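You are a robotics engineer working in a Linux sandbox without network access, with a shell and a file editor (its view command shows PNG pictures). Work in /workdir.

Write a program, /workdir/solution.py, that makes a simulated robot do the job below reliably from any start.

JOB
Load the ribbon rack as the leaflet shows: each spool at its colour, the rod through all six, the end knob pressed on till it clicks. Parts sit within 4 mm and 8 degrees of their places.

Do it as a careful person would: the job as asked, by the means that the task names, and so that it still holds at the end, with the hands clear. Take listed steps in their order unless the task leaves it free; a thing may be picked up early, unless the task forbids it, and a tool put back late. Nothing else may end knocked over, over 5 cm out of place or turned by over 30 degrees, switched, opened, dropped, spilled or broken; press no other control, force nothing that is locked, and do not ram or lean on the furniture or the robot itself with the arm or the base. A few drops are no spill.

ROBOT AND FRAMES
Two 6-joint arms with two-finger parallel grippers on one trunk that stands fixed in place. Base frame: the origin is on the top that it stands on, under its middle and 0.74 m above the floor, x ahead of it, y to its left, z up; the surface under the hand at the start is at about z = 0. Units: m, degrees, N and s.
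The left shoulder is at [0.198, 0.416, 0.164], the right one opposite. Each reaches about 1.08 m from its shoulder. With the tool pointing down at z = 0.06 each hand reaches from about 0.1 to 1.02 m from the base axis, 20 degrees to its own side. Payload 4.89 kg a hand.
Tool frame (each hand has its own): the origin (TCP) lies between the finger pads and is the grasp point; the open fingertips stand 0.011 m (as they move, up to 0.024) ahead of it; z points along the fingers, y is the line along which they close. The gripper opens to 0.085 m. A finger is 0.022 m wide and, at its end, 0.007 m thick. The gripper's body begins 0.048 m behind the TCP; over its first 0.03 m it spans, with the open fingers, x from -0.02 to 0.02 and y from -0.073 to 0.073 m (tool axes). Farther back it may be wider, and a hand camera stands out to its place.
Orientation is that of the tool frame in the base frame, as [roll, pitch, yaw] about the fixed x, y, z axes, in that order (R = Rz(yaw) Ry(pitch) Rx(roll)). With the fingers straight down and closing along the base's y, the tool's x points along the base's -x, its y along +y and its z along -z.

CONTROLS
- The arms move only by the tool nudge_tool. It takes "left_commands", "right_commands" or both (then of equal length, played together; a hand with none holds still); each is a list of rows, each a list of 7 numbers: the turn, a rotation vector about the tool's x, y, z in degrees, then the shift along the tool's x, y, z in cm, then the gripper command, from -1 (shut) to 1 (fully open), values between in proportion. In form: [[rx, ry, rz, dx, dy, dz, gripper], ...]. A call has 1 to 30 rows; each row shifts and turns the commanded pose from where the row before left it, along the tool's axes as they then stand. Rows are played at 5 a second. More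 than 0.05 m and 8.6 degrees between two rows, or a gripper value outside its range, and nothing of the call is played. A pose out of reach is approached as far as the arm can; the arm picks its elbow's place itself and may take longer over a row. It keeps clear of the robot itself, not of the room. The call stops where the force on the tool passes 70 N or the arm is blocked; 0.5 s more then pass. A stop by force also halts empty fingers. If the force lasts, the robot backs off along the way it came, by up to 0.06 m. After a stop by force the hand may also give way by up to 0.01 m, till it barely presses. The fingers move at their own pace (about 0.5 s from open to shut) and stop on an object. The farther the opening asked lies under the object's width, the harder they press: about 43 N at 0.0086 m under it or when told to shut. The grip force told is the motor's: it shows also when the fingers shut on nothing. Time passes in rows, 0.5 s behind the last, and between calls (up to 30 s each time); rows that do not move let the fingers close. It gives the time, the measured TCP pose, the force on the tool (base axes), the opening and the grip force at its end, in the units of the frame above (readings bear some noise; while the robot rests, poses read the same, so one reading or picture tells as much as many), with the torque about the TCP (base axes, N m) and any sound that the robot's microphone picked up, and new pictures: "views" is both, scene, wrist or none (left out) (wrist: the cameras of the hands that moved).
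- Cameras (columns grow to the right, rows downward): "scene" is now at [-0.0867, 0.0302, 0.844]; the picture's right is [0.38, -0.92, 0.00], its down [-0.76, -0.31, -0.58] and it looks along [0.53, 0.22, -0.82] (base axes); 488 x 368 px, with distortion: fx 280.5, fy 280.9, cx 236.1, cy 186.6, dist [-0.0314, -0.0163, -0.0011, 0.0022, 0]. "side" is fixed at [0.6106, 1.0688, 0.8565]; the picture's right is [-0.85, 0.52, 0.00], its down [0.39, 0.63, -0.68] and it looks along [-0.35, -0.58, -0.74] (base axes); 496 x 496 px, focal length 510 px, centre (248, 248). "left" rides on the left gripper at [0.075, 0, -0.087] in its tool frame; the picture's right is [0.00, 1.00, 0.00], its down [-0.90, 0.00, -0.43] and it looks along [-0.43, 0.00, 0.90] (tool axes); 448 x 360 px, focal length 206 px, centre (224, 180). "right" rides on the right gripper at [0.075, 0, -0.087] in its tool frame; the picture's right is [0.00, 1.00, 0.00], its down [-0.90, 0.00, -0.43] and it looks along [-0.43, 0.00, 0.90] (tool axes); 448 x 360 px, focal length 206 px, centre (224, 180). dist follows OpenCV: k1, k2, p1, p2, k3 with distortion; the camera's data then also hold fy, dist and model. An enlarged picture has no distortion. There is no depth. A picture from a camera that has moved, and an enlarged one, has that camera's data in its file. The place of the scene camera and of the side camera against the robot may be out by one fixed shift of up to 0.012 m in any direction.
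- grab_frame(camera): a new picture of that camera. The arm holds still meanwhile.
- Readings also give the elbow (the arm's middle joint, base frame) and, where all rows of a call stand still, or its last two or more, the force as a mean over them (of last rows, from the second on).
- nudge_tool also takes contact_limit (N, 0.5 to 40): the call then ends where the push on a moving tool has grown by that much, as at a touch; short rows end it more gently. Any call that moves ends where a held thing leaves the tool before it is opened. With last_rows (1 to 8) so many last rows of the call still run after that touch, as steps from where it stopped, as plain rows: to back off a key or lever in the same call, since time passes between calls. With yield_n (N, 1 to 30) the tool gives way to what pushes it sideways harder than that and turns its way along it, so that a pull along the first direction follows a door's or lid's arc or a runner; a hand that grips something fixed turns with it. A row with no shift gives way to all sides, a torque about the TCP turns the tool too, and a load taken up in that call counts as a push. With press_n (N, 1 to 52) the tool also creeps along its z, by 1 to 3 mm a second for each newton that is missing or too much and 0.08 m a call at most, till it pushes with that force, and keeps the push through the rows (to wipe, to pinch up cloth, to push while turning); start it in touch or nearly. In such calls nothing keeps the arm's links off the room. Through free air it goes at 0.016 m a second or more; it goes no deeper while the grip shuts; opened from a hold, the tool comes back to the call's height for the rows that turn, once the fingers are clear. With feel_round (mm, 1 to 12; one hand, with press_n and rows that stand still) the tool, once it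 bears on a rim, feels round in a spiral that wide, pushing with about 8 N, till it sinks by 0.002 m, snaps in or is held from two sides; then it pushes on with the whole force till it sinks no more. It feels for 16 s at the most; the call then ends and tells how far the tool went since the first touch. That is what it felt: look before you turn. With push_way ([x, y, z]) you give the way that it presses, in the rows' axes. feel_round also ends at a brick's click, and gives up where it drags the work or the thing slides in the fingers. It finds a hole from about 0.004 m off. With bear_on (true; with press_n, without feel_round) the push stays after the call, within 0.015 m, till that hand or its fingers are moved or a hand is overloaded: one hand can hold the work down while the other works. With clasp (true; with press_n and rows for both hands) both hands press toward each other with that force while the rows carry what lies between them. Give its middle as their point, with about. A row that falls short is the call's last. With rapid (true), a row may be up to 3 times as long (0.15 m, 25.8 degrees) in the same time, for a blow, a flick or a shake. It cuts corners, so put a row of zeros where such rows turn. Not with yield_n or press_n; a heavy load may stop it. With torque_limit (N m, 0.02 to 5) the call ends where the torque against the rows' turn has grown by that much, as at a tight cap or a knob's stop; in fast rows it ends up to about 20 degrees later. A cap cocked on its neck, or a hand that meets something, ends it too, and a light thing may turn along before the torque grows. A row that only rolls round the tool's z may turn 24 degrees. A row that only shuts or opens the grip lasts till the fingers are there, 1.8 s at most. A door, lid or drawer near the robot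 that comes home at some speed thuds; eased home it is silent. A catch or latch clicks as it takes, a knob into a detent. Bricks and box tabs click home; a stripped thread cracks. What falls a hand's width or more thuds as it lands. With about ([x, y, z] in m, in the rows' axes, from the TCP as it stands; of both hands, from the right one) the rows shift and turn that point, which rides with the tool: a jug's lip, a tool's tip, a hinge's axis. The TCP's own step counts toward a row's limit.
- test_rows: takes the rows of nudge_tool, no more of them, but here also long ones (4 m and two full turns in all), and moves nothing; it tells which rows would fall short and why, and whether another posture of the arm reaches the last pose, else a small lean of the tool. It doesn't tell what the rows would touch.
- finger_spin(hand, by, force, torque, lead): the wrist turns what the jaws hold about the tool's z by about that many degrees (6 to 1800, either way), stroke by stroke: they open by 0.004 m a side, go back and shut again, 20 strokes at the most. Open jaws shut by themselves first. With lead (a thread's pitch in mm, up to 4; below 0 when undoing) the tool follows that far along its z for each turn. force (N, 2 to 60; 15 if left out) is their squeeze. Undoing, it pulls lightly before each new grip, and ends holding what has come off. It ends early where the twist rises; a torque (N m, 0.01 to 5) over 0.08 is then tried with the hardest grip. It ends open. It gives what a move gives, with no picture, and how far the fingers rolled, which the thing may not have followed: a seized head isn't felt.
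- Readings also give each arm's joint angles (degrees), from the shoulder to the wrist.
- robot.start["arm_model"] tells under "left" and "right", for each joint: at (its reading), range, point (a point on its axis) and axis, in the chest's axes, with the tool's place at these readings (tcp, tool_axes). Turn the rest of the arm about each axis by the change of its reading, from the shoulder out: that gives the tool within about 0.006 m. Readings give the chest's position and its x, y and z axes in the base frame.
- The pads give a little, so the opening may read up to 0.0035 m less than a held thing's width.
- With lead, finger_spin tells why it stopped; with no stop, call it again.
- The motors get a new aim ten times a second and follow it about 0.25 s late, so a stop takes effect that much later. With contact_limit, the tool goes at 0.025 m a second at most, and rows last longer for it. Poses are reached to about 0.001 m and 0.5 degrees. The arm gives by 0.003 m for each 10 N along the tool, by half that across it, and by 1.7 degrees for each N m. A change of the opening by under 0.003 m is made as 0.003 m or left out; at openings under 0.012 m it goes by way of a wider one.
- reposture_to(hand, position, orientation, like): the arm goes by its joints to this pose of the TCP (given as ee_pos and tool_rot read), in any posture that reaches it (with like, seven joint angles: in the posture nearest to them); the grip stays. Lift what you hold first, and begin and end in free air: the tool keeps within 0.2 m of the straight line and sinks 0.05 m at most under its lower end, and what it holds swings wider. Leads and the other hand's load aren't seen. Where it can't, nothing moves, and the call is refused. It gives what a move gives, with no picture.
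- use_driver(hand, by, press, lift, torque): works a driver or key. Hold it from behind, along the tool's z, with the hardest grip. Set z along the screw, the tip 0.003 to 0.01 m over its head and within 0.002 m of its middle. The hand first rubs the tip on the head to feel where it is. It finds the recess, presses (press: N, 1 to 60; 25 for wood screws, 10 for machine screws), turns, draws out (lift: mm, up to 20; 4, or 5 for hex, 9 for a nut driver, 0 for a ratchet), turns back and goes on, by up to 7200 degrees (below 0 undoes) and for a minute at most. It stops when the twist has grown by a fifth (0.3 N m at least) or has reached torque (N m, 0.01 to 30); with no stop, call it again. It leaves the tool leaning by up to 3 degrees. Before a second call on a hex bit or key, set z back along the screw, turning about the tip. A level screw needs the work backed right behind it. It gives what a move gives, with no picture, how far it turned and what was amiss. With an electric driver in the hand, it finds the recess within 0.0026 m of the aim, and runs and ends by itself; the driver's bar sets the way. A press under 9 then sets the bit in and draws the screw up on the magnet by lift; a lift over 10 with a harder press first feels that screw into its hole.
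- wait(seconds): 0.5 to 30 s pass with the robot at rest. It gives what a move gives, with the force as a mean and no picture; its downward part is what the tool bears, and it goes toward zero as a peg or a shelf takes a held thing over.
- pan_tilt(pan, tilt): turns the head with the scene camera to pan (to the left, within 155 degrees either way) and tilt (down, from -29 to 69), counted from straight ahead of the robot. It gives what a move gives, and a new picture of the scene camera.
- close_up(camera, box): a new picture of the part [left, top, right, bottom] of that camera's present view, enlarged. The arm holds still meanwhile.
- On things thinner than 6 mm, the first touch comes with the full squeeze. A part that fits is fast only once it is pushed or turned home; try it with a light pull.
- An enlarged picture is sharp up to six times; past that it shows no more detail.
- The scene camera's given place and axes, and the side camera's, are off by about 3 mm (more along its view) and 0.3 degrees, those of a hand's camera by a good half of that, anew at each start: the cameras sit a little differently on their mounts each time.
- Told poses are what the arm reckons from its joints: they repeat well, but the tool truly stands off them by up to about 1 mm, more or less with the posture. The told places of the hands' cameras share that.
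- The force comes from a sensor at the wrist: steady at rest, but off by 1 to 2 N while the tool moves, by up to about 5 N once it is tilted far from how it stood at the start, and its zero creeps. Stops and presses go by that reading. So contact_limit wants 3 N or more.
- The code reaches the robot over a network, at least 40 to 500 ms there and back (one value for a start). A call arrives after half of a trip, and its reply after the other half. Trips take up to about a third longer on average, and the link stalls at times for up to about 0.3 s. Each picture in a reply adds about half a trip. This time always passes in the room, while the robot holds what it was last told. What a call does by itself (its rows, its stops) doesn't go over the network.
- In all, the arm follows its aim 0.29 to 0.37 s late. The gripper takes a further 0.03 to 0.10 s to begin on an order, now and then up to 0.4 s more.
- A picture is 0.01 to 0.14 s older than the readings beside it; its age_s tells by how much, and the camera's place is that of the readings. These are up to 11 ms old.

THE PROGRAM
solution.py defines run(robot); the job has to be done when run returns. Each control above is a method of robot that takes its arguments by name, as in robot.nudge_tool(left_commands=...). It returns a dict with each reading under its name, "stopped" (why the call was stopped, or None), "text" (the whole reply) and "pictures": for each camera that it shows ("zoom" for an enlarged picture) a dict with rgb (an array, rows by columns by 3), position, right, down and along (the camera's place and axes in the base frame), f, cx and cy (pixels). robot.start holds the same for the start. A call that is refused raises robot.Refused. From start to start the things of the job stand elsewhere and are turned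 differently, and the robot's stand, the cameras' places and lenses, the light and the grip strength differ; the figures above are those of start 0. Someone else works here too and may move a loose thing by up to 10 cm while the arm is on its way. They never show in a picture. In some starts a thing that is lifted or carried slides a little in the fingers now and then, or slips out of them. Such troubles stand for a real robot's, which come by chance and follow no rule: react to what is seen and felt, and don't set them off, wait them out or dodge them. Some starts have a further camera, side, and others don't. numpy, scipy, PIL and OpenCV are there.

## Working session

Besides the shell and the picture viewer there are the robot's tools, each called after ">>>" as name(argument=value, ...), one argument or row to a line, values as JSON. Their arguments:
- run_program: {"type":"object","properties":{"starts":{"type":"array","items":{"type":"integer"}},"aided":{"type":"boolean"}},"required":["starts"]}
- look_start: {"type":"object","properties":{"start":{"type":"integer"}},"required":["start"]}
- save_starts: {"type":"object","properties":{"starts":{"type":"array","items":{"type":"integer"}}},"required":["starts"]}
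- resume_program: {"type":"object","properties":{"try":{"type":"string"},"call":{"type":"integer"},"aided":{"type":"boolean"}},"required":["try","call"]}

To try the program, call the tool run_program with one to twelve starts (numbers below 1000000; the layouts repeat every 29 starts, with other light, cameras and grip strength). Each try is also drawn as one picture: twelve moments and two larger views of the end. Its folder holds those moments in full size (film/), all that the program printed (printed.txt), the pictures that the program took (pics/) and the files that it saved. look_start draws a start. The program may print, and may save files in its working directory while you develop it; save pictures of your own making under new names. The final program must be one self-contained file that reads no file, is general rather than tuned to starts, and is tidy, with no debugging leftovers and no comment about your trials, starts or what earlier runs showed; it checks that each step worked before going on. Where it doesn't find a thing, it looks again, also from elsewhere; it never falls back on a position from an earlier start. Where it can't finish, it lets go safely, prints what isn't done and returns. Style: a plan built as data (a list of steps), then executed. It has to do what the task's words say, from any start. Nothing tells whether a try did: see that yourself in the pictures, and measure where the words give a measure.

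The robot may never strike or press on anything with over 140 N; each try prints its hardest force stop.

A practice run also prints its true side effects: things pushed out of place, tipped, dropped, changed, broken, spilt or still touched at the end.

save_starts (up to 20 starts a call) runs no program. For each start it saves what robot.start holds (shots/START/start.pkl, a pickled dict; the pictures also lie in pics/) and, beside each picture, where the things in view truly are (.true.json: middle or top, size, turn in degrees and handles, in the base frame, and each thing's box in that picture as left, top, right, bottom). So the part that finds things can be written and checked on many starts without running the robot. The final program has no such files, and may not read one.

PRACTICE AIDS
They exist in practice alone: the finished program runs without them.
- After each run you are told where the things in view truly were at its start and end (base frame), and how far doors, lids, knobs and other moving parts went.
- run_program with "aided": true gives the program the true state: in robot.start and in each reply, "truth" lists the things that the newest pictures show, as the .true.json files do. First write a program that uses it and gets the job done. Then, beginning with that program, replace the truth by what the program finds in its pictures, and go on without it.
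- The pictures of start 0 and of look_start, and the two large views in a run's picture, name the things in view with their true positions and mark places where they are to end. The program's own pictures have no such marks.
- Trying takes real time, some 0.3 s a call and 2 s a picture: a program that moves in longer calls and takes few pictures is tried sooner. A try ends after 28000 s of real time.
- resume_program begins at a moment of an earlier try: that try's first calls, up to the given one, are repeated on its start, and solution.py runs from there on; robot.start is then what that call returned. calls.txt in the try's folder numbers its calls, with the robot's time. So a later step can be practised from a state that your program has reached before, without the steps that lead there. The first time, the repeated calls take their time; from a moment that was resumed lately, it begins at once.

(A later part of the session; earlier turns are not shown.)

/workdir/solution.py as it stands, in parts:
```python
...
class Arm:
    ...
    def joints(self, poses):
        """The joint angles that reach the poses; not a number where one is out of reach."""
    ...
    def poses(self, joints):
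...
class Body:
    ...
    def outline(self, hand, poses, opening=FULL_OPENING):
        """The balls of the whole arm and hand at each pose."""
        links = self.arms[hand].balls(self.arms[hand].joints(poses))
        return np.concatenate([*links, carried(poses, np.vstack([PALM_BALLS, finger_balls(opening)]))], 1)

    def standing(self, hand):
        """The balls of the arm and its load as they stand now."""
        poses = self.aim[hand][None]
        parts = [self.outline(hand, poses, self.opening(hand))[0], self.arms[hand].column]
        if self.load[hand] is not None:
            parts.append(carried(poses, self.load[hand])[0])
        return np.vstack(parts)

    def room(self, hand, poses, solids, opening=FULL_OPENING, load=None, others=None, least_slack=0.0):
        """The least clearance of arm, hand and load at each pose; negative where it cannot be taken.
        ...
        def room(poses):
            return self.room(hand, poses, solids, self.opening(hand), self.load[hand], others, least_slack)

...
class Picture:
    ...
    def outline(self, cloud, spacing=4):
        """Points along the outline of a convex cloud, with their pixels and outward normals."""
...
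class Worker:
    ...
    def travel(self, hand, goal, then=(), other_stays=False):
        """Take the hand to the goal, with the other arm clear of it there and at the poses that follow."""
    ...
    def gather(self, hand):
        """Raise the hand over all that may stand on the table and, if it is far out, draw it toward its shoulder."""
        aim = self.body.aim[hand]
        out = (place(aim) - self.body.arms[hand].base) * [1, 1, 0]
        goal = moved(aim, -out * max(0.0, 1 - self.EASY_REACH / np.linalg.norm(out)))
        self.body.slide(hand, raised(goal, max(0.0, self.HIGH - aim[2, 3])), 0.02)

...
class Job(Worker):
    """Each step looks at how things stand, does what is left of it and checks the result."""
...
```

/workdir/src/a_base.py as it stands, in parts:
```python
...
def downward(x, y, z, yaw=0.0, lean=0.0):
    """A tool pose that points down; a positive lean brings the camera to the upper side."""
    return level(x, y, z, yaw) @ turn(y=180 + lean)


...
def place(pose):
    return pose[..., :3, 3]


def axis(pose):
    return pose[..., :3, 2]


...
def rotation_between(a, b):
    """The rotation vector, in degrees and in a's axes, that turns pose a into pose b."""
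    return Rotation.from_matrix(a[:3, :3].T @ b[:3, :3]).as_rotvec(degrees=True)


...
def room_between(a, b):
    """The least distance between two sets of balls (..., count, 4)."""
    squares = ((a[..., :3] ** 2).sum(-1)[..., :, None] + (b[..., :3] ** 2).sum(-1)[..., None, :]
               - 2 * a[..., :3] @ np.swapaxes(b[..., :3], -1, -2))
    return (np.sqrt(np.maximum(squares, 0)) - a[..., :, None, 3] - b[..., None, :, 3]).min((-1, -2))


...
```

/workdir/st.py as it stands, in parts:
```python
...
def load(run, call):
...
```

```bash
cd /workdir && cat src/g_planner.py src/j_plan.py
```

```text
# ---------------------------------------------------------------- choosing grips and places

def leaning_grip(half, width, lean, spare):
    """The tool's pose in the frame of a round part that is taken aslant from behind its z.

    The fingers' leading corners lie on the part's axis, `spare` short of its far face.
    """
    return shift(z=half - spare) @ turn(y=lean) @ shift(math.copysign(FINGER_HALF, lean), 0, -fingertip(width))


STANDING_KNOB_GRIP, LYING_KNOB_GRIP = (leaning_grip(KNOB_HALF, WIDTH["knob"], lean, 3.5 * MM) for lean in (55, 70))


def grip_from_above(point, along, width, depth):
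    """The tool's pose with its x along a level direction and its fingertips `depth` under a point."""
    return frame(point + (fingertip(width) - depth) * UP, -UP, along)


def with_part_at(goal, held):
    """The tool's pose that brings a round part, held at this pose, to the goal, with the fingers pointing down."""
    return frame(place(goal), axis(goal), -UP) @ inverse(frame(place(held), axis(held), UP))


class Planner:
    """Rates the ways to do a thing by the room that they leave and the strain on the arm."""

    HOVER = 0.085
    ROD_GRIP, ROD_FIRST_DEPTH = 176 * MM, 115 * MM

    def __init__(self, body, table):
        self.body, self.table = body, table

    def cost(self, hand, poses, openings, without, load=None, rises=(0, HOVER), others=None, least=2.5 * MM):
        """For each pose, what it costs to come down to it from above; infinite where there is no room."""
        poses = np.array(poses).reshape(-1, 4, 4)
        things, ground = self.table.things(without), self.table.ground()
        cost, room = np.zeros(len(poses)), np.full(len(poses), 0.04)
        for opening in openings:
            tool = carried(poses, np.vstack([PALM_BALLS, finger_balls(opening)]))
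            room[room_around(tool, ground) < 1.5 * MM] = -1
        for rise in rises:
            left = np.flatnonzero(room > least)
            lifted = raised(poses[left], rise)
            room[left] = np.minimum(room[left], self.body.room(hand, lifted, things, max(openings), load, others))
            cost[left] = np.maximum(cost[left], self.body.strain(hand, lifted))
        left = np.flatnonzero(room > least)
        wrists = self.body.arms[hand].balls(self.body.arms[hand].joints(poses[left]))[2]
        room[left] = np.minimum(room[left], room_around(wrists, ground) if len(left) else 0)
        return np.where(room > least, cost + 3 * np.exp(-room.clip(0) / 0.007), np.inf)

    def effort(self, hand, poses):
        """A small cost for the way from where the hand stands."""
        arm = self.body.arms[hand]
        way = np.abs(arm.joints(np.array(poses)) - arm.joints(self.body.aim[hand])).max(-1)
        return np.nan_to_num(way, nan=360.0) / 500

    @staticmethod
    def cheapest(options, what):
        """The rest of the option whose first entry, its cost, is lowest."""
        options = [option for option in options if np.isfinite(option[0])]
        if not options:
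            raise NoRoom(f"no hand has room to {what}")
        return min(options, key=lambda option: option[0])[1:]

    # Views.

    def views(self, hand, points, reach, yaws=range(0, 360, 20), leans=(0, 20, -20), others=None):
        """(cost, pose) of tool poses from which the camera sees the points past the fingers."""
        ways = list(itertools.product(yaws, leans))
        poses = [downward(*middle_of(points), *way) @ shift(*-(CAMERA_PLACE + reach * CLEAR_SIGHT)) for way in ways]
        cost = self.cost(hand, poses, [self.body.opening(hand)], (), self.body.load[hand], (0,), others, 0.015)
        sights = np.array([apply(inverse(pose), points) for pose in poses]) - CAMERA_PLACE
        slopes = sights[..., :2] / sights[..., 2:]
        hidden = np.abs(slopes - slopes.clip(*CLEAR_SLOPES)).max((1, 2))
        return list(zip(cost + 5 * hidden + [abs(lean) / 60 for _, lean in ways], poses))

    def view(self, points, reach, hands=HANDS, dislike=lambda camera: 0, **options):
        """The hand and the pose for a view; `dislike` adds a cost for the camera's place."""
        return self.cheapest([(cost + self.effort(hand, pose) + dislike(apply(pose, CAMERA_PLACE)), hand, pose)
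                              for hand in hands for cost, pose in self.views(hand, points, reach, **options)], "look")

    # Spools.

    def over_slot(self, colour, rack):
        """The tool's pose with the spool in its seat and the camera toward the rack's middle."""
        return grip_from_above(place(rack @ seat(colour)), -np.sign(SLOT_X[colour]) * rack[:3, 0],
                               WIDTH[colour], 0.012)

    def slot_cost(self, hand, colour, rack):
        return self.cost(hand, self.over_slot(colour, rack), [0.066], ("rack", *COLOURS))[0]

    def rim_grips(self, hand, colour, poses):
        """(cost, pose) of the better grip on each spool that stands on its rim."""
        grips = [[frame(place(pose), -UP + axis(pose) * axis(pose)[2], sign * axis(pose))
                  @ shift(z=0.012 - fingertip(WIDTH[colour])) for sign in (-1, 1)] for pose in poses]
        costs = self.cost(hand, grips, [OPENING[colour]], [colour]).reshape(-1, 2)
        costs += self.effort(hand, grips) / 2
        return [(cost.min(), pair[cost.argmin()]) for cost, pair in zip(costs, grips)]

    def seatings(self, colour):
        """(cost, hand, grip) of the ways to take the spool straight to its slot; none unless it stands on its rim."""
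        spool, rack = self.table.pose(colour), self.table.pose("rack")
        options = [(cost + self.slot_cost(hand, colour, rack), hand, grip) for hand in HANDS
                   for cost, grip in self.rim_grips(hand, colour, [spool]) if abs(axis(spool)[2]) < 0.3]
        return [option for option in options if np.isfinite(option[0])]

    def leaning_grips(self, hand, name, lean, ends=(0, 180)):
        """(cost, pose) of the best grip with this lean on a spool or the knob, from behind it or from either end."""
        half, pose = KNOB_HALF if name == "knob" else SPOOL_HALF, self.table.pose(name)
        ways = list(itertools.product(ends, range(0, 360, 12), (3.5 * MM, 6.5 * MM)))
        grips = np.array([pose @ turn(x=end) @ turn(z=spin) @ leaning_grip(half, WIDTH[name], lean, spare)
                          for end, spin, spare in ways])
        cost = self.cost(hand, grips, [WIDTH[name], OPENING[name]], [name]) + self.effort(hand, grips)
        cost += [60 * spare for _, _, spare in ways]
        return cost.min(), grips[cost.argmin()]

    def taking(self, name, direct):
        """The hand and grip of the cheapest direct way, else the way to stand the part up; None if neither has room."""
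        with contextlib.suppress(NoRoom):
            return (*self.cheapest(direct, f"take the {title(name)}"), None) if direct else self.standing_up(name)
        return None

    def freeing(self, name):
        """The hand, any grip on a hemmed-in spool or knob, and the tool's pose with that set down at a free spot.

        The fingers close across the part's axis; on the knob also along it or, at worst, askew.
        """
        part, spots = self.table.pose(name), self.table.free_spots([name], 10)
        ways = list(itertools.product(range(0, 360, 10), range(-45, 46, 15), (0, -6 * MM, 6 * MM)))
        grips = np.array([downward(*place(part), yaw, lean) @ shift(aside, 0, 5 * MM - fingertip(WIDTH[name]))
                          for yaw, lean, aside in ways])
        askew = np.arcsin(np.abs(grips[:, :3, 1] @ axis(part)).clip(0, 1))
        askew = np.minimum(askew, np.pi / 2 - askew) if name == "knob" else np.where(askew < 0.2, askew, np.inf)
        flaws = 8 * askew + [abs(lean) / 100 + 50 * abs(aside) for _, lean, aside in ways]
        foot, options = np.append(place(part)[:2], balls_of(name, part)[:, 2].min()), []
        for hand in HANDS:
            costs = self.cost(hand, grips, [WIDTH[name], OPENING[name]], [name]) + self.effort(hand, grips) + flaws
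            grip = grips[costs.argmin()]
            for (spot, room), yaw in itertools.product(spots, (0, -45, 45, -90, 90)):
                down = level(*spot, yaw) @ moved(grip, -foot)
                cost = self.cost(hand, down, [OPENING[name]], [name])[0] + self.spot_cost(spot, room, part)
                options.append((costs.min() + cost + abs(yaw) / 200, hand, grip, down))
        return self.cheapest(options, f"take the {title(name)}")

    @staticmethod
    def spot_cost(spot, room, part):
        return 2 * math.exp(-room / 0.05) + math.dist(spot, place(part))

    def standing_up(self, name):
        """The hand, its grip on a spool or the knob, and the tool's pose with that set on its rim at a free spot."""
        spots, part = self.table.free_spots([name], 10), self.table.pose(name)
        height = max(WIDTH[name] / 2, 0.015)
        ways = [(spot + height * UP, room, yaw) for spot, room in spots for yaw in range(0, 360, 30)]
        if not ways:
            raise Trouble("there is no free spot on the board")
        onward = self.onward_costs(name, [level(*centre, yaw) @ turn(y=90) for centre, _, yaw in ways])
        spot_cost = np.array([self.spot_cost(centre, room, part) for centre, room, _ in ways])
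        options = []
        for hand, lean in itertools.product(HANDS, (55, 45, 35, 65, 74, 25, -25, -35, -45)):
            cost, grip = self.leaning_grips(hand, name, lean)
            if np.isfinite(cost):
                held = place(inverse(grip) @ part)
                downs = np.array([downward(*centre, yaw, lean - math.copysign(90, lean)) @ shift(*-held)
                                  for centre, _, yaw in ways])
                joints = self.body.arms[hand].joints
                costs = (self.cost(hand, downs, [OPENING[name]], [name]) + spot_cost
                         + np.minimum(onward[hand], onward[OTHER[hand]] + 0.5)
                         + np.nan_to_num(np.abs(joints(downs) - joints(grip)).max(-1)) / 300)
                options.append((cost + costs.min() + abs(lean - 50) / 150, hand, grip, downs[costs.argmin()]))
        return self.cheapest(options, f"stand the {title(name)} on its rim")

    def onward_costs(self, name, stands):
        """For each hand, the costs of fitting a part that stands on its rim at each of these poses."""
        if name in COLOURS:
            return {hand: np.array([cost for cost, _ in self.rim_grips(hand, name, stands)])
                    + self.slot_cost(hand, name, self.table.pose("rack")) for hand in HANDS}
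        grips = [[stand @ turn(x=end) @ LYING_KNOB_GRIP for end in (0, 180)] for stand in stands]
        costs = self.cost("left", grips, [OPENING[name]], [name]).reshape(-1, 2).max(1)
        return {"left": costs, "right": costs + np.inf}

    # The rod and the knob.

    @staticmethod
    def rod_grip(rod, sign=1, back=ROD_GRIP, depth=8 * MM):
        """The tool's pose on the shaft, `back` from the tip, with the camera toward the tip or, by sign, away."""
        point = place(rod @ shift(z=-back))
        return grip_from_above(point, sign * axis(rod), WIDTH["rod"], min(depth, point[2] - BOARD_TOP - 2.5 * MM))

    def rod_taking(self):
        """The right hand's grip on the loose rod, and the sign and the distance from the tip that it has."""
        rod, rack, options = self.table.pose("rod"), self.table.pose("rack"), []
        for sign, aside, depth in itertools.product((1, -1), (0, -16, 16, -32, 32), (8, 2)):
            back = self.ROD_GRIP + aside * MM
            poses = [self.rod_grip(rod, sign, back, depth * MM), *self.threading(rack, sign, back)]
            cost = self.cost("right", poses, [WIDTH["rod"], OPENING["rod"]], ["rod"]).sum()
            options.append((cost + abs(aside) / 10 + (8 - depth), poses[0], (sign, back)))
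        return self.cheapest(options, "take the rod")

    @staticmethod
    def head_grip(rod):
        return grip_from_above(place(rod @ ROD_HEAD @ shift(z=-4 * MM)), axis(rod), WIDTH["knob"], 0.01)

    def threading(self, rack, sign=1, back=ROD_GRIP):
        """The right hand's poses with the rod before the purple plate and part way in."""
        return [self.rod_grip(rack @ on_rod_axis(PLATE_OUTER - depth), sign, back)
                for depth in (-0.02, self.ROD_FIRST_DEPTH)]

    @staticmethod
    def backstop(rack, x):
        """The right hand's pose with the edge of its shut fingers on the rod's axis at x."""
        return grip_from_above(apply(rack, [x + FINGER_HALF, 0, HOLE_Z]), -rack[:3, 0], 0, 0.013)

    @staticmethod
    def brace(rack):
        """The left hand's pose with the edges of its open fingers on the red plate."""
        return grip_from_above(apply(rack, [-PLATE_OUTER - FINGER_HALF, 0, HOLE_Z]), rack[:3, 0], OPENING["rod"], 0.012)

    def knob_grips(self):
        """(cost, hand, grip) of the ways to take the knob straight to the rod."""
        options = [(cost + abs(lean - 55) / 30, "left", grip) for lean in (55, 48, 62, 70, 76)
                   for cost, grip in [self.leaning_grips("left", "knob", lean, ends=[0])]]
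        return [option for option in options if np.isfinite(option[0])]

    # The rack.

    @staticmethod
    def rack_grip(x, yaw, lean):
        """The tool's pose in the rack's frame with the fingers on the rails at x."""
        height = DOT_Z + 2.5 * MM + FINGER_HALF * abs(math.sin(math.radians(lean)))
        return downward(x, 0, height, yaw, lean) @ shift(z=-fingertip(WIDTH["rack"]))

    def working_cost(self, racks):
        """How hard the loading, the threading and the pressing are with the rack at each of these poses."""
        parts = ("rack", "rod", "knob", *COLOURS)

        def worst(hand, poses_of, opening, load=None):
            poses = [poses_of(rack) for rack in racks]
            return self.cost(hand, poses, [opening], parts, load).reshape(len(racks), -1).max(1)

        rod, knob = balls_of("rod", inverse(self.rod_grip(ROD_HOME)) @ ROD_HOME)[::6], inverse(STANDING_KNOB_GRIP)
        costs = [np.min([worst(hand, lambda rack: [self.over_slot(colour, rack) for colour in half], 0.066)
                         for hand in HANDS], 0) for half in (("red", "yellow"), ("green", "purple"))]
        costs += [worst("right", lambda rack: self.threading(rack), OPENING["rod"], rod),
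                  worst("right", lambda rack: [self.backstop(rack, x) for x in (0.12, 0.26)], 0),
                  worst("left", lambda rack: [self.brace(rack)], OPENING["rod"]),
                  worst("left", lambda rack: [with_part_at(rack @ KNOB_HOME @ shift(z=z), knob)
                                              for z in (0.015, -0.04)], OPENING["knob"])]
        return np.sum(costs, 0)

    def rack_cost(self, racks):
        """The working cost, and more where a rack crowds another part or overhangs the board."""
        skin = carried(np.array(racks), balls_of("rack", np.eye(4))[::3])
        rest = [solid for name in ("rest", "rod") if name in self.table.loose
                for solid in solids_of(name, self.table.pose(name))]
        room = np.minimum(room_around(skin, self.table.things(("rack", "rest", "rod", *self.table.fitted)), 0.1),
                          room_around(skin, rest, 0.1) + 0.01)
        inset = apply(inverse(self.table.board), skin[..., :3])[..., 0].min(1) + BOARD_DEPTH / 2
        cost = np.where((room > 0.012) & (inset > -0.01), 5 * np.exp(-room / 0.02) + np.exp(-inset / 0.02), np.inf)
        left = np.flatnonzero(np.isfinite(cost))
        if len(left):
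            cost[left] += self.working_cost([racks[i] for i in left])
        return cost

    def rack_move(self):
        """None if the rack stands well; otherwise the hand, its grip and its pose at a better place."""
        now = self.table.pose("rack")
        xs, ys = np.arange(-0.21, 0.0, 0.015), np.arange(-0.03, 0.16, 0.015)
        ways = list(itertools.product(xs, ys, (0, -12, 12, -24, 24)))
        racks = [self.table.board @ level(x, y, BOARD_TOP, askew - 90) for x, y, askew in ways]
        costs = self.rack_cost(racks) + [abs(askew) / 50 for _, _, askew in ways]
        costs += [distance(rack, now) for rack in racks]
        if angle_between(now[:3, 0], [0, -1, 0]) < 28 and self.rack_cost([now])[0] < costs.min() + 0.8:
            return None
        options, best = [], np.argsort(costs)[:20]
        for hand, x, yaw, lean in itertools.product(HANDS, (0, -0.032, 0.032), (0, 180), (0, -14, 14)):
            grip = self.rack_grip(x, yaw, lean)
            poses = np.array([now, *(racks[i] for i in best)]) @ grip
            at_grip, *at_goals = self.cost(hand, poses, [OPENING["rack"]], ["rack"])
            joints = self.body.arms[hand].joints(poses)
            totals = (at_grip + costs[best] + at_goals + np.nan_to_num(np.abs(joints[1:] - joints[0]).max(-1)) / 200
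                      + abs(x) * 15 + abs(lean) / 25)
            options += [(total, hand, poses[0], goal) for total, goal in zip(totals, poses[1:])]
        return self.cheapest(options, "turn the rack")


# ---------------------------------------------------------------- the plan

Step = collections.namedtuple("Step", "what action arguments", defaults=[()])

PLAN = [
    Step("find the board", Job.find_work),
    Step("find the rack", Job.find_rack),
    *[Step(f"check the {hand} camera", Job.calibrate, [hand]) for hand in HANDS],
    Step("find the parts", Job.find_parts),
    Step("stand the rack where both ends can be reached", Job.turn_rack),
    *[Step(f"put the {colour} spool at its dot", Job.load_spool, [colour]) for colour in COLOURS],
    Step("check the six spools", Job.check_spools),
    Step("start the rod in the purple end", Job.start_rod),
    Step("push the rod through", Job.push_rod),
    Step("press the knob on at the red end", Job.fit_knob),
    Step("check the knob", Job.check_knob),
    Step("take the hands clear", Job.withdraw),
]
RETREAT = [Step("let go", Job.let_go), Step("take the hands clear", Job.withdraw)]
ATTEMPTS = 8


def run(robot):
    """Work through the plan. After a trouble, retreat and go through it again: finished steps pass at once."""
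    job, steps = Job(robot), collections.deque(PLAN)
    failures = collections.Counter()
    while steps:
        step = steps.popleft()
        try:
            step.action(job, *step.arguments)
        except (Trouble, ValueError, cv2.error) as trouble:
            print(f"Could not {step.what}: {trouble}.")
            failures[step.what] += 1
            if max(failures.values()) < ATTEMPTS:
                steps = collections.deque(RETREAT + PLAN)
            elif failures[step.what] == ATTEMPTS:
                steps = collections.deque(RETREAT)
    undone = job.undone()
    print("Not done: " + "; ".join(undone) + "." if undone else "The rack is loaded and the knob has clicked.")
```

```bash
cd /workdir && grep -l "would meet" runs/*/log.txt; grep -h "would meet" runs/*/log.txt | cut -c1-330 | head -30; ls runs/044_start18; head -c 1500 runs/044_start18/printed.txt; python3 - <<'E'
import pickle
out,_=pickle.load(open('/workdir/runs/044_start18/self.pkl','rb'))
import collections,re
print(out[0][1]); print(out[5][1])
print(collections.Counter(m for q,t in out for m in set(re.findall(r"would meet[^;]*",t))))
E
```

```text
runs/047_start25/log.txt
runs/047_start7529/log.txt
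  #414 t=764.4   right x16 at [247.7, -604.2, 355.6] miss [185.3, 325.7, -5.1] 46.39deg F [-0.4, 0.1, 0.5] w 85.2  ['right hand out of reach, approached as far as the arm can: row 5 (row 5: the arm would meet the other arm; short by 0.01 m and 1.0 degrees)']
  #416 t=767.0  {'cl': 15.0} left x11 at [287.1, -189.9, 149.3] miss [-0.4, -0.5, -50.7] 0.12deg F [-0.4, -0.3, 0.8] w 46.3  ['left hand out of reach, approached as far as the arm can: row 1 (row 1: the arm would meet the other arm; short by 0.005 m and 0.0 degrees)']
  #440 t=800.0   right x16 at [245.8, -608.8, 355.7] miss [183.4, 321.1, -5.0] 45.90deg F [-0.5, -0.3, 0.7] w 85.2  ['right hand out of reach, approached as far as the arm can: row 5 (row 5: the arm would meet the other arm; short by 0.006 m and 1.0 degrees)']
  #442 t=802.6  {'cl': 15.0} left x11 at [287.5, -189.2, 148.2] miss [0.1, 0.0, -51.8] 0.34deg F [-1.2, 0.3, 0.9] w 46.3  ['left hand out of reach, approached as far as the arm can: row 1 (row 1: the arm would meet the other arm; short by 0.005 m and 0.0 degrees)']
  #466 t=836.1   right x16 at [239.6, -620.4, 355.7] miss [177.2, 309.5, -5.0] 44.66deg F [-0.5, 0.0, 0.5] w 85.2  ['right hand out of reach, approached as far as the arm can: row 6 (row 6: the arm would meet the other arm; short by 0.028 m and 3.0 degrees)']
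  #468 t=838.7  {'cl': 15.0} left x11 at [287.2, -188.9, 148.4] miss [0.1, 0.0, -51.6] 0.20deg F [-0.9, 0.1, 0.2] w 46.3  ['left hand out of reach, approached as far as the arm can: row 1 (row 1: the arm would meet the other arm; short by 0.005 m and 0.0 degrees)']
  #492 t=871.9   right x16 at [248.2, -601.3, 356.1] miss [185.8, 328.6, -4.6] 46.74deg F [-0.4, -0.2, 0.5] w 85.2  ['right hand out of reach, approached as far as the arm can: row 5 (row 5: the arm would meet the other arm; short by 0.013 m and 2.0 degrees)']
  #494 t=874.5  {'cl': 15.0} left x11 at [287.7, -189.0, 149.9] miss [0.1, 0.1, -50.1] 0.08deg F [-0.8, 0.2, 0.5] w 46.3  ['left hand out of reach, approached as far as the arm can: row 1 (row 1: the arm would meet the other arm; short by 0.004 m and 0.0 degrees)']
  #518 t=907.7   right x16 at [248.5, -601.0, 355.3] miss [186.1, 328.9, -5.4] 46.65deg F [-0.2, -0.3, 0.5] w 85.2  ['right hand out of reach, approached as far as the arm can: row 5 (row 5: the arm would meet the other arm; short by 0.015 m and 2.0 degrees)']
  #520 t=910.3  {'cl': 15.0} left x11 at [287.6, -189.3, 148.1] miss [0.1, 0.0, -51.9] 0.15deg F [-0.9, 0.4, 0.6] w 46.3  ['left hand out of reach, approached as far as the arm can: row 1 (row 1: the arm would meet the other arm; short by 0.005 m and 0.0 degrees)']
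  #544 t=943.7   right x16 at [244.8, -610.1, 355.5] miss [182.4, 319.8, -5.2] 46.11deg F [-0.2, -0.5, 1.1] w 85.2  ['right hand out of reach, approached as far as the arm can: row 5 (row 5: the arm would meet the other arm; short by 0.004 m and 1.0 degrees)']
  #546 t=946.3  {'cl': 15.0} left x11 at [287.8, -189.6, 149.0] miss [0.0, 0.0, -51.0] 0.08deg F [-0.3, 0.1, 1.3] w 46.3  ['left hand out of reach, approached as far as the arm can: row 1 (row 1: the arm would meet the other arm; short by 0.005 m and 0.0 degrees)']
  #570 t=979.9   right x16 at [249.9, -599.1, 355.1] miss [187.5, 330.8, -5.6] 47.49deg F [-0.4, -0.4, 0.9] w 85.2  ['right hand out of reach, approached as far as the arm can: row 5 (row 5: the arm would meet the other arm; short by 0.016 m and 2.0 degrees)']
  #572 t=982.5  {'cl': 15.0} left x11 at [287.4, -189.3, 148.8] miss [0.2, 0.0, -51.2] 0.20deg F [-0.2, -0.1, 0.0] w 46.3  ['left hand out of reach, approached as far as the arm can: row 1 (row 1: the arm would meet the other arm; short by 0.005 m and 0.0 degrees)']
  #596 t=1016.2   right x16 at [249.1, -601.8, 356.0] miss [186.7, 328.1, -4.7] 46.77deg F [-0.2, 0.1, 0.9] w 85.2  ['right hand out of reach, approached as far as the arm can: row 5 (row 5: the arm would meet the other arm; short by 0.013 m and 2.0 degrees)']
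  #598 t=1018.8  {'cl': 15.0} left x11 at [286.9, -189.7, 147.9] miss [0.0, 0.0, -52.1] 0.35deg F [-0.3, 0.0, -0.4] w 46.3  ['left hand out of reach, approached as far as the arm can: row 1 (row 1: the arm would meet the other arm; short by 0.005 m and 0.0 degrees)']
  #622 t=1052.0   right x16 at [247.2, -604.0, 356.2] miss [184.8, 325.9, -4.5] 46.66deg F [-0.2, 0.0, 0.8] w 85.2  ['right hand out of reach, approached as far as the arm can: row 5 (row 5: the arm would meet the other arm; short by 0.01 m and 1.0 degrees)']
  #624 t=1054.6  {'cl': 15.0} left x11 at [287.4, -189.8, 148.1] miss [0.1, 0.1, -51.9] 0.15deg F [-0.5, -0.1, 0.2] w 46.3  ['left hand out of reach, approached as far as the arm can: row 1 (row 1: the arm would meet the other arm; short by 0.005 m and 0.0 degrees)']
  #648 t=1087.9   right x16 at [250.3, -598.8, 355.8] miss [187.9, 331.1, -4.9] 47.31deg F [0.0, -0.1, 0.6] w 85.2  ['right hand out of reach, approached as far as the arm can: row 5 (row 5: the arm would meet the other arm; short by 0.016 m and 2.0 degrees)']
  #650 t=1090.5  {'cl': 15.0} left x11 at [287.1, -189.1, 148.7] miss [0.2, -0.2, -51.3] 0.13deg F [0.2, 0.0, 0.9] w 46.1  ['left hand out of reach, approached as far as the arm can: row 1 (row 1: the arm would meet the other arm; short by 0.005 m and 0.0 degrees)']
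  #674 t=1123.7   right x16 at [247.6, -604.4, 355.6] miss [185.2, 325.5, -5.1] 46.21deg F [0.0, 0.3, 0.4] w 85.2  ['right hand out of reach, approached as far as the arm can: row 5 (row 5: the arm would meet the other arm; short by 0.01 m and 1.0 degrees)']
  #676 t=1126.3  {'cl': 15.0} left x11 at [287.0, -189.6, 148.8] miss [0.2, 0.0, -51.2] 0.35deg F [0.4, 0.3, -0.2] w 46.1  ['left hand out of reach, approached as far as the arm can: row 1 (row 1: the arm would meet the other arm; short by 0.005 m and 0.0 degrees)']
  #700 t=1159.3   right x16 at [248.5, -602.4, 355.0] miss [186.1, 327.5, -5.7] 46.85deg F [-0.2, -0.4, 0.4] w 85.2  ['right hand out of reach, approached as far as the arm can: row 5 (row 5: the arm would meet the other arm; short by 0.013 m and 2.0 degrees)']
  #702 t=1162.0  {'cl': 15.0} left x11 at [286.9, -190.0, 148.3] miss [0.1, 0.0, -51.7] 0.08deg F [-0.2, -0.1, 0.8] w 46.1  ['left hand out of reach, approached as far as the arm can: row 1 (row 1: the arm would meet the other arm; short by 0.005 m and 0.0 degrees)']
  #411 t=748.0   left x7 at [154.2, 536.3, 143.0] miss [-0.1, 0.2, 19.0] 0.16deg F [-1.6, 2.1, 1.5] w 46.2  ["left hand out of reach, approached as far as the arm can: row 7 (row 7: the arm would meet the robot's body; short by 0.019 m and 0.0 degrees)"]
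  #438 t=801.7   left x7 at [153.9, 536.9, 145.5] miss [-0.4, 0.9, 21.5] 0.15deg F [-1.2, 2.1, 1.5] w 46.2  ["left hand out of reach, approached as far as the arm can: row 7 (row 7: the arm would meet the robot's body; short by 0.021 m and 0.0 degrees)"]
calls.txt
film
film.png
pics
printed.txt
self.pkl
solution.py
left hand would fall short: row 20, 21, 22, 23, 24, 25, 26, 27, 28, 29, 30 (row 20: the arm would meet the robot's body; short by 0.003 m and 1.0 degrees; no clear posture reaches the last pose from here; it does with the tool turned by [4.0, 8.0, -12.0] degrees about the base axes)
left hand would fall short: row 23, 24, 25, 26, 27, 28, 29, 30 (row 23: the arm would meet the robot's body; short by 0.004 m and 1.0 degrees; no clear posture reaches the last pose from here)
left hand would fall short: row 20, 21, 22, 23, 24, 25, 26, 27, 28, 29, 30 (row 20: the arm would meet the robot's body; short by 0.003 m and 1.0 degrees; no clear posture reaches the last pose from here; it does with the tool turned by [4.0, 8.0, -12.0] degrees about the base axes)
left hand would fall short: row 22, 23, 24, 25, 26, 27, 28, 29, 30 (row 22: the arm would meet the robot's body; short by 0.003 m and 1.0 degrees; no clear posture reaches the last pose from here; it does with the tool turned by [-8.0, 8.0, -9.0] degrees about the base axes)
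Counter({"would meet the robot's body": 424})
```

```bash
cd /workdir && sed -n '/#403 /,/#419 /p' runs/047_start25/log.txt | cut -c1-220; ls runs/047_start25/state_* | tail -22 | tr '\n' ' '; cat src/i_job.py | sed -n '/def fit_knob/,$p'
```

```text
  #403 t=753.4   right x11 at [330.1, -460.8, 352.7] miss [0.6, -0.8, -0.5] 0.32deg F [-0.4, 0.0, 0.4] w 85.2  
  #404 t=None close_up {'camera': 'right', 'box': [80, 0, 367, 231]}   
  #405 t=754.5   left x1 at [330.1, -59.9, 353.6] miss [0.6, 0.1, 0.4] 0.10deg F [-1.5, 0.7, 1.1] w 85.2  
  #406 t=None close_up {'camera': 'left', 'box': [81, 0, 367, 230]}   
    locate knob: [257.4, -189.0, 21.7] z[-0.705, 0.052, 0.707] yaw 175.8 
== stand the rack where both ends can be reached (call 406, cpu 26)
== put the red spool at its dot (call 406, cpu 26)
== put the orange spool at its dot (call 406, cpu 26)
== put the yellow spool at its dot (call 406, cpu 26)
== put the green spool at its dot (call 406, cpu 26)
== put the blue spool at its dot (call 406, cpu 26)
== put the purple spool at its dot (call 406, cpu 26)
== check the six spools (call 406, cpu 26)
== start the rod in the purple end (call 406, cpu 26)
== push the rod through (call 406, cpu 26)
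== press the knob on at the red end (call 406, cpu 26)
  #407 t=757.7   left x10 at [317.9, -242.8, 167.7] miss [0.1, -0.8, -1.1] 0.14deg F [-1.6, 0.1, 0.7] w 85.2  
  #408 t=None close_up {'camera': 'left', 'box': [168, 81, 282, 173]}   
    fit [338.1, -267.9, 9.0] z[0.0, 0.0, 1.0] yaw -80.4 moved [0.5, -1.1, 0.0] found [1.0, 1.0, 1.0, 1.0]
  #409 t=759.3   left x2 at [288.9, -188.6, 150.3] miss [0.5, 0.4, 0.0] 0.20deg F [-1.0, -0.3, 0.3] w 85.2  
  #410 t=None close_up {'camera': 'left', 'box': [179, 90, 269, 162]}   
    locate knob: [256.4, -189.2, 20.0] z[-0.989, -0.149, 0.0] yaw -171.4 
  #411 t=760.6   left x1 at [287.5, -189.4, 149.3] miss [0.1, -0.2, 0.7] 0.20deg F [-0.9, -0.4, 0.1] w 85.2  
  #412 t=None close_up {'camera': 'left', 'box': [179, 91, 268, 163]}   
    locate knob: [256.5, -189.5, 20.0] z[-0.989, -0.149, 0.0] yaw -171.5 
  #413 t=762.5   left x1 at [287.1, -190.0, 149.3] miss [-0.4, -0.6, 0.0] 0.12deg F [-0.3, -0.2, 0.8] w 46.3  
  #414 t=764.4   right x16 at [247.7, -604.2, 355.6] miss [185.3, 325.7, -5.1] 46.39deg F [-0.4, 0.1, 0.5] w 85.2  ['right hand out of reach, approached as far as the arm can: row 5 (row 5: the arm would meet the other a
!! TROUBLE the right hand was stopped on its way: out of reach
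== let go (call 414, cpu 27)
  #415 t=766.0 wait {'seconds': 1.0}   
  #416 t=767.0  {'cl': 15.0} left x11 at [287.1, -189.9, 149.3] miss [-0.4, -0.5, -50.7] 0.12deg F [-0.4, -0.3, 0.8] w 46.3  ['left hand out of reach, approached as far as the arm can: row 1 (row 1: the arm would meet th
!! TROUBLE the left hand was stopped on its way: out of reach
  #417 t=767.9  {'cl': 15.0} right x1 at [247.7, -604.1, 355.6] miss [0.0, 0.1, 0.0] 0.00deg F [-0.4, 0.1, 0.5] w 85.2  
== take the hands clear (call 417, cpu 27)
  #418 t=771.7   left x15 at [500.0, 163.4, 361.1] miss [-0.5, 0.3, 0.4] 0.23deg F [-1.1, -0.4, 0.6] w 46.3  
  #419 t=773.1   left x1 at [499.8, 163.2, 361.2] miss [-0.2, -0.2, 0.1] 0.14deg F [-1.1, -0.6, 0.6] w 85.2  
runs/047_start25/state_596.pkl runs/047_start25/state_599.pkl runs/047_start25/state_602.pkl runs/047_start25/state_606.pkl runs/047_start25/state_614.pkl runs/047_start25/state_622.pkl runs/047_start25/state_625.pkl runs/047_start25/state_628.pkl runs/047_start25/state_632.pkl runs/047_start25/state_640.pkl runs/047_start25/state_648.pkl runs/047_start25/state_651.pkl runs/047_start25/state_654.pkl runs/047_start25/state_658.pkl runs/047_start25/state_666.pkl runs/047_start25/state_674.pkl runs/047_start25/state_677.pkl runs/047_start25/state_680.pkl runs/047_start25/state_684.pkl runs/047_start25/state_692.pkl runs/047_start25/state_700.pkl runs/047_start25/state_703.pkl     def fit_knob(self):
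        """Press the knob onto the rod's tip, with the right fingers behind the rod's head, until it clicks."""
        body, table = self.body, self.table
        if "knob" in table.fitted:
            return
        self.refit_rack([self.look(key_points("rack", table.pose("rack"))[:4], 0.24, hands=["left"])])
        self.inspect("knob")
        self.pick_up("knob", self.planner.knob_grips)
        self.back_rod()
        body.clicked = False
        if not any(self.offer_knob(drop) for drop in (0, 1.5 * MM, -1.5 * MM)):
            raise Trouble("the knob does not go onto the rod")
        self.squeeze(self.HELD_PRESS)
        self.release("left", WIDTH["knob"] + 8 * MM)
        if not body.clicked:
            self.push_knob()
        if not body.clicked:
            raise Trouble("the knob does not click")
        table.fitted["knob"] = KNOB_HOME
        body.expect_free("left", body.play({hand: straight(body.aim[hand], self.way_out.pop(hand)) for hand in HANDS}))
        for hand in HANDS:
            self.rise(hand, Planner.HOVER)

    def back_rod(self):
        """Set the shut right fingers behind the rod's head."""
        body, table = self.body, self.table
        rack, end = table.pose("rack"), place(ROD_HOME)[0] + ROD_LENGTH
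        behind = self.planner.backstop(rack, end + 0.012)
        body.set_opening("right", 0.0)
        self.travel("right", raised(behind, Planner.HOVER), [behind])
        self.approach("right", behind)
        self.way_out["right"] = behind
        body.feel("right", self.planner.backstop(rack, end + 0.5 * MM), self.TOUCH, 2 * MM)

    def offer_knob(self, drop):
        """Slide the knob onto the rod's tip, this much under the hole's middle. Returns whether it went on."""
        body, table = self.body, self.table
        if "left" in self.way_out:
            body.slide("left", self.way_out.pop("left"), 5 * MM)
        knob = raised(table.pose("rack") @ KNOB_HOME, -drop)
        far = with_part_at(knob @ shift(z=-0.03), body.held["left"][1])
        self.travel("left", raised(far, 0.03), [far], other_stays=True)
        self.refit_knob("left")
        held = body.held["left"][1]
        far, near, home = (with_part_at(knob @ shift(z=-gap), held) for gap in (0.03, 0.018, 0))
        self.approach("left", far)
        self.way_out["left"] = far
        self.approach("left", near)
        self.settle("left", near, 0.4 * MM, place(held))
        body.feel("left", moved(body.aim["left"], place(home) - place(near)), 4.0, 2 * MM)
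        return self.way_to("left", home, axis(knob)) < 7 * MM

    def squeeze(self, most):
        """Move the hands toward each other until the knob clicks or they press so hard; ease off where they stand."""
        body, along = self.body, self.table.pose("rack")[:3, 0]
        aims, poses, unloaded = dict(body.aim), {hand: body.pose(hand) for hand in HANDS}, body.force("left")
        steps = {"left": 1.2 * MM * along, "right": -0.8 * MM * along}
        for _ in range(25):
            stopped = body.play({hand: [moved(body.aim[hand], steps[hand])] for hand in HANDS})
            if body.clicked or stopped or (unloaded - body.force("left")) @ along > most:
                break
        else:
            raise Trouble("the hands find nothing to press on")
        eased = {hand: moved(aims[hand], -self.way_to(hand, poses[hand], along) * along) for hand in HANDS}
        body.play({hand: straight(body.aim[hand], eased[hand], 3 * MM) for hand in HANDS})

    def push_knob(self):
        """Press the knob, which hangs on the rod's tip, home with the corners of the shut left fingers."""
        body, knob = self.body, self.table.pose("rack") @ KNOB_HOME
        lean = angle_between(axis(body.aim["left"]), axis(knob))
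        behind, home = (with_part_at(knob, inverse(leaning_grip(KNOB_HALF, 0.0, lean, WIDTH["knob"] + gap)))
                        for gap in (8 * MM, 0))
        self.way_out["left"] = behind
        body.slide("left", behind, 8 * MM)
        body.set_opening("left", 0.0)
        self.settle("left", behind)
        body.feel("left", moved(body.aim["left"], place(home) - place(behind)), 4.0, 2 * MM)
        self.squeeze(self.MOST_PRESS)

    def check_knob(self):
        """See that the knob sits on the rod, against the red plate."""
        table = self.table
        rack = table.pose("rack")
        picture = self.look(np.vstack([key_points("knob", rack @ KNOB_HOME), key_points("rack", rack)[:4]]), 0.22,
                            dislike=above(apply(rack, [-PLATE_OUTER - 0.02, -0.03, 0])))
        self.refit_rack([picture])
        rack = table.pose("rack")
        knob = find_on_axis("knob", [picture], [rack @ KNOB_HOME], rack)
        if knob is None or distance(knob, rack @ KNOB_HOME) > 4 * MM:
            table.fitted.pop("knob")
            raise Trouble("the knob does not sit against the red plate")
```

```bash
cd /workdir && cat > x_other.py <<'E'


def run(robot):
    import pickle
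    job = Job(robot); body = job.body
    job.gather("left"); job.gather("right")
    rng = np.random.default_rng(2); out = []
    stands = [downward(0.29, -0.19, 0.15, 90, 20), downward(0.33, -0.1, 0.15, 180, 0), downward(0.4, -0.05, 0.15, 90, 35), downward(0.45, -0.2, 0.2, 120, 0), downward(0.3, 0.05, 0.15, 60, 35), downward(0.5, -0.1, 0.3, 200, 0)]
    job.travel("right", downward(0.57, -0.55, 0.38))
    arm = body.arms["right"]
    for stand in stands:
        try: job.travel("left", stand, other_stays=True)
        except Trouble as t: print(t); continue
        others = body.standing("left"); now = arm.joints(body.aim["right"]); n = 0
        def gap(qs): return room_between(body.outline("right", arm.poses(qs)), others)
        for _ in range(5000):
            if n >= 60: break
            q = np.array([rng.uniform(-110, 110), rng.uniform(-40, 50), rng.uniform(60, 150), rng.uniform(20, 200), rng.uniform(50, 130), rng.uniform(-150, 150)])
            p = arm.poses(q[None])[0]
            if not (0.03 < p[2, 3] < 0.5) or axis(p)[2] > -0.5 or gap(q[None])[0] > -0.02: continue
            path = np.linspace(now, q, 150); r = gap(path)
            a = np.argmax(r < 0.07); b = np.argmax(r < -0.02)
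            if a == 0 or b <= a: continue
            qs = np.vstack([np.linspace(now, path[a], 11)[1:], np.linspace(path[a], path[b], 21)[1:]])
            if body.room("right", arm.poses(qs), [], others=body.arms["left"].column).min() < 0.005: continue
            last, rows = body.aim["right"], []
            for pose in arm.poses(qs):
                rows.append([float(v) for v in (*rotation_between(last, pose), *(last[:3, :3].T @ (place(pose) - place(last)) * 100), 1)]); last = pose
            try: text = robot.test_rows(right_commands=rows)["text"]
            except robot.Refused as e: text = "REFUSED " + str(e)
            out.append((qs, text, body.aim["left"])); n += 1
    t0 = robot.wait(seconds=0.5)["clock"]; r = robot.test_rows(right_commands=[[0, 0, 0, 0, 0, -1, 1]] * 5); print({k: v for k, v in r.items() if k != "truth"}); print(robot.wait(seconds=0.5)["clock"] - t0)
    pickle.dump((out, {k: v for k, v in robot.start.items() if k in ("arm_model", "chest position")}), open("other.pkl", "wb"))
E
cat src/*.py x_other.py > solution.py; grep -n "def room_between" -A14 src/a_base.py; grep -n "def downward" -A6 src/a_base.py
```

```text
250:def room_between(a, b):
251-    """The least distance between two sets of balls (..., count, 4)."""
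252-    squares = ((a[..., :3] ** 2).sum(-1)[..., :, None] + (b[..., :3] ** 2).sum(-1)[..., None, :]
253-               - 2 * a[..., :3] @ np.swapaxes(b[..., :3], -1, -2))
254-    return (np.sqrt(np.maximum(squares, 0)) - a[..., :, None, 3] - b[..., None, :, 3]).min((-1, -2))
255-
256-
257-def as_balls(points, radius=0.0):
258-    points = np.asarray(points, float)
259-    return np.concatenate([points, np.full(points.shape[:-1] + (1,), radius)], -1)
260-
261-
262-def balls_of(name, pose):
263-    return as_balls(np.vstack([solid.skin() for solid in solids_of(name, pose)]))
264-
111:def downward(x, y, z, yaw=0.0, lean=0.0):
112-    """A tool pose that points down; a positive lean brings the camera to the upper side."""
113-    return level(x, y, z, yaw) @ turn(y=180 + lean)
114-
115-
116-def inverse(pose):
117-    return np.linalg.inv(pose)
```

>>> run_program(
  starts=[25],
)

```text
start 25: the program ran to its end; ended at 9 s after 6 calls; force stops 0; side effects: none; picture: runs/048_start25/film.png
truly, at the start (base frame, m): ribbon rack middle [0.362, -0.173, 0.04], turned -170.0 degrees; red ribbon spool middle [0.221, -0.577, 0.022], turned -118.0 degrees; orange ribbon spool middle [0.349, -0.051, 0.022], turned 16.0 degrees; yellow ribbon spool middle [0.202, -0.482, 0.022], turned -44.0 degrees; green ribbon spool middle [0.311, 0.073, 0.022], turned 119.0 degrees; blue ribbon spool middle [0.419, 0.137, 0.02], turned -47.0 degrees; purple ribbon spool middle [0.196, 0.035, 0.019], turned 163.0 degrees; spool rod middle [0.447, -0.467, 0.03], turned 179.0 degrees; rod end knob middle [0.445, 0.016, 0.02], turned -110.0 degrees; polishing cloth middle [0.285, -0.785, 0.019], its own corners [[0.326, -0.887, 0.002], [0.292, -0.767, 0.001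], [0.291, -0.686, 0.001], [0.172, -0.856, 0.001]], 35% lying open; storage label middle [0.267, 0.225, 0.075], turned -90.0 degrees; label feeder middle [0.293, 0.225, 0.038], turned -90.0 degrees; washing soda box middle [0.317, 0.365, 0.018], turned 3.0 degrees; polishing kit leaflet middle [0.496, -1.12, 0.133], turned -90.0 degrees; carton leaflet middle [0.516, 0.54, 0.133], turned -90.0 degrees; detailing brush middle [0.334, -1.105, 0.009], turned 175.0 degrees
truly, at the end (base frame, m): ribbon rack middle [0.362, -0.173, 0.04], turned -170.0 degrees; red ribbon spool middle [0.221, -0.577, 0.022], turned -118.0 degrees; orange ribbon spool middle [0.349, -0.051, 0.022], turned 16.0 degrees; yellow ribbon spool middle [0.202, -0.482, 0.022], turned -44.0 degrees; green ribbon spool middle [0.311, 0.073, 0.022], turned 119.0 degrees; blue ribbon spool middle [0.419, 0.137, 0.02], turned -47.0 degrees; purple ribbon spool middle [0.196, 0.035, 0.019], turned 163.0 degrees; spool rod middle [0.447, -0.467, 0.03], turned 179.0 degrees; rod end knob middle [0.445, 0.016, 0.02], turned -110.0 degrees; rod rest middle [0.446, -0.465, 0.02], turned -91.0 degrees; ribbon rack leaflet middle [0.623, -0.267, 0.142], turned -91.0 degrees; storage label middle [0.267, 0.225, 0.075], turned -90.0 degrees; label feeder middle [0.293, 0.225, 0.038], turned -90.0 degrees
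the left hand finds no free way
the left hand finds no free way
the left hand finds no free way
the left hand finds no free way
the left hand finds no free way
the left hand finds no free way
{'stopped': None, 'text': 'every row is in reach', 'every row is in reach': '', 'pictures': {}}
1.299999999999999
```

```bash
cd /workdir && sed -i 's/    rng = np.random.default_rng(2); out = \[\]/    rng = np.random.default_rng(2); out = []; job.find_work()/' x_other.py && sed -i 's/job.travel("right", downward(0.57, -0.55, 0.38))/job.travel("right", downward(0.5, -0.65, 0.42))/' x_other.py && cat src/*.py x_other.py > solution.py; sed -n '/def solids/,/^$/p;/def ground/,/^$/p' src/f_table.py
```

```text
    def ground(self):
        top = block(np.eye(4), (-2, 2), (-2, 2), (-1, 0))
        if self.board is None:
            return [top]
        return [top, block(self.board, (-BOARD_DEPTH / 2, BOARD_DEPTH / 2), (-BOARD_WIDTH / 2, BOARD_WIDTH / 2),
                           (-1, BOARD_TOP))]

    def solids(self, without=()):
        return self.ground() + self.things(without)
```

>>> run_program(
  starts=[25],
)

```text
start 25: the program ran to its end; ended at 108 s after 260 calls; force stops 0; side effects: none; picture: runs/049_start25/film.png
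truly, at the start (base frame, m): ribbon rack middle [0.362, -0.173, 0.04], turned -170.0 degrees; red ribbon spool middle [0.221, -0.577, 0.022], turned -118.0 degrees; orange ribbon spool middle [0.349, -0.051, 0.022], turned 16.0 degrees; yellow ribbon spool middle [0.202, -0.482, 0.022], turned -44.0 degrees; green ribbon spool middle [0.311, 0.073, 0.022], turned 119.0 degrees; blue ribbon spool middle [0.419, 0.137, 0.02], turned -47.0 degrees; purple ribbon spool middle [0.196, 0.035, 0.019], turned 163.0 degrees; spool rod middle [0.447, -0.467, 0.03], turned 179.0 degrees; rod end knob middle [0.445, 0.016, 0.02], turned -110.0 degrees; polishing cloth middle [0.285, -0.785, 0.019], its own corners [[0.326, -0.887, 0.002], [0.292, -0.767, 0.001], [0.291, -0.686, 0.001], [0.172, -0.856, 0.001]], 35% lying open; storage label middle [0.267, 0.225, 0.075], turned -90.0 degrees; label feeder middle [0.293, 0.225, 0.038], turned -90.0 degrees; washing soda box middle [0.317, 0.365, 0.018], turned 3.0 degrees; polishing kit leaflet middle [0.496, -1.12, 0.133], turned -90.0 degrees; carton leaflet middle [0.516, 0.54, 0.133], turned -90.0 degrees; detailing brush middle [0.334, -1.105, 0.009], turned 175.0 degrees
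truly, at the end (base frame, m): ribbon rack middle [0.362, -0.173, 0.04], turned -170.0 degrees; red ribbon spool middle [0.221, -0.577, 0.022], turned -118.0 degrees; orange ribbon spool middle [0.349, -0.051, 0.022], turned 16.0 degrees; yellow ribbon spool middle [0.202, -0.482, 0.022], turned -44.0 degrees; green ribbon spool middle [0.311, 0.073, 0.022], turned 119.0 degrees; blue ribbon spool middle [0.419, 0.137, 0.02], turned -47.0 degrees; purple ribbon spool middle [0.196, 0.035, 0.019], turned 163.0 degrees; spool rod middle [0.447, -0.467, 0.03], turned 179.0 degrees; rod end knob middle [0.445, 0.016, 0.02], turned -110.0 degrees; ribbon rack leaflet middle [0.623, -0.267, 0.142], turned -91.0 degrees; grey work board middle [0.464, -0.265, 0.005], turned -91.0 degrees; rod rest middle [0.446, -0.465, 0.02], turned -91.0 degrees
the left hand finds no free way
{'stopped': None, 'text': 'every row is in reach', 'every row is in reach': '', 'pictures': {}}
1.2000000000000028
```

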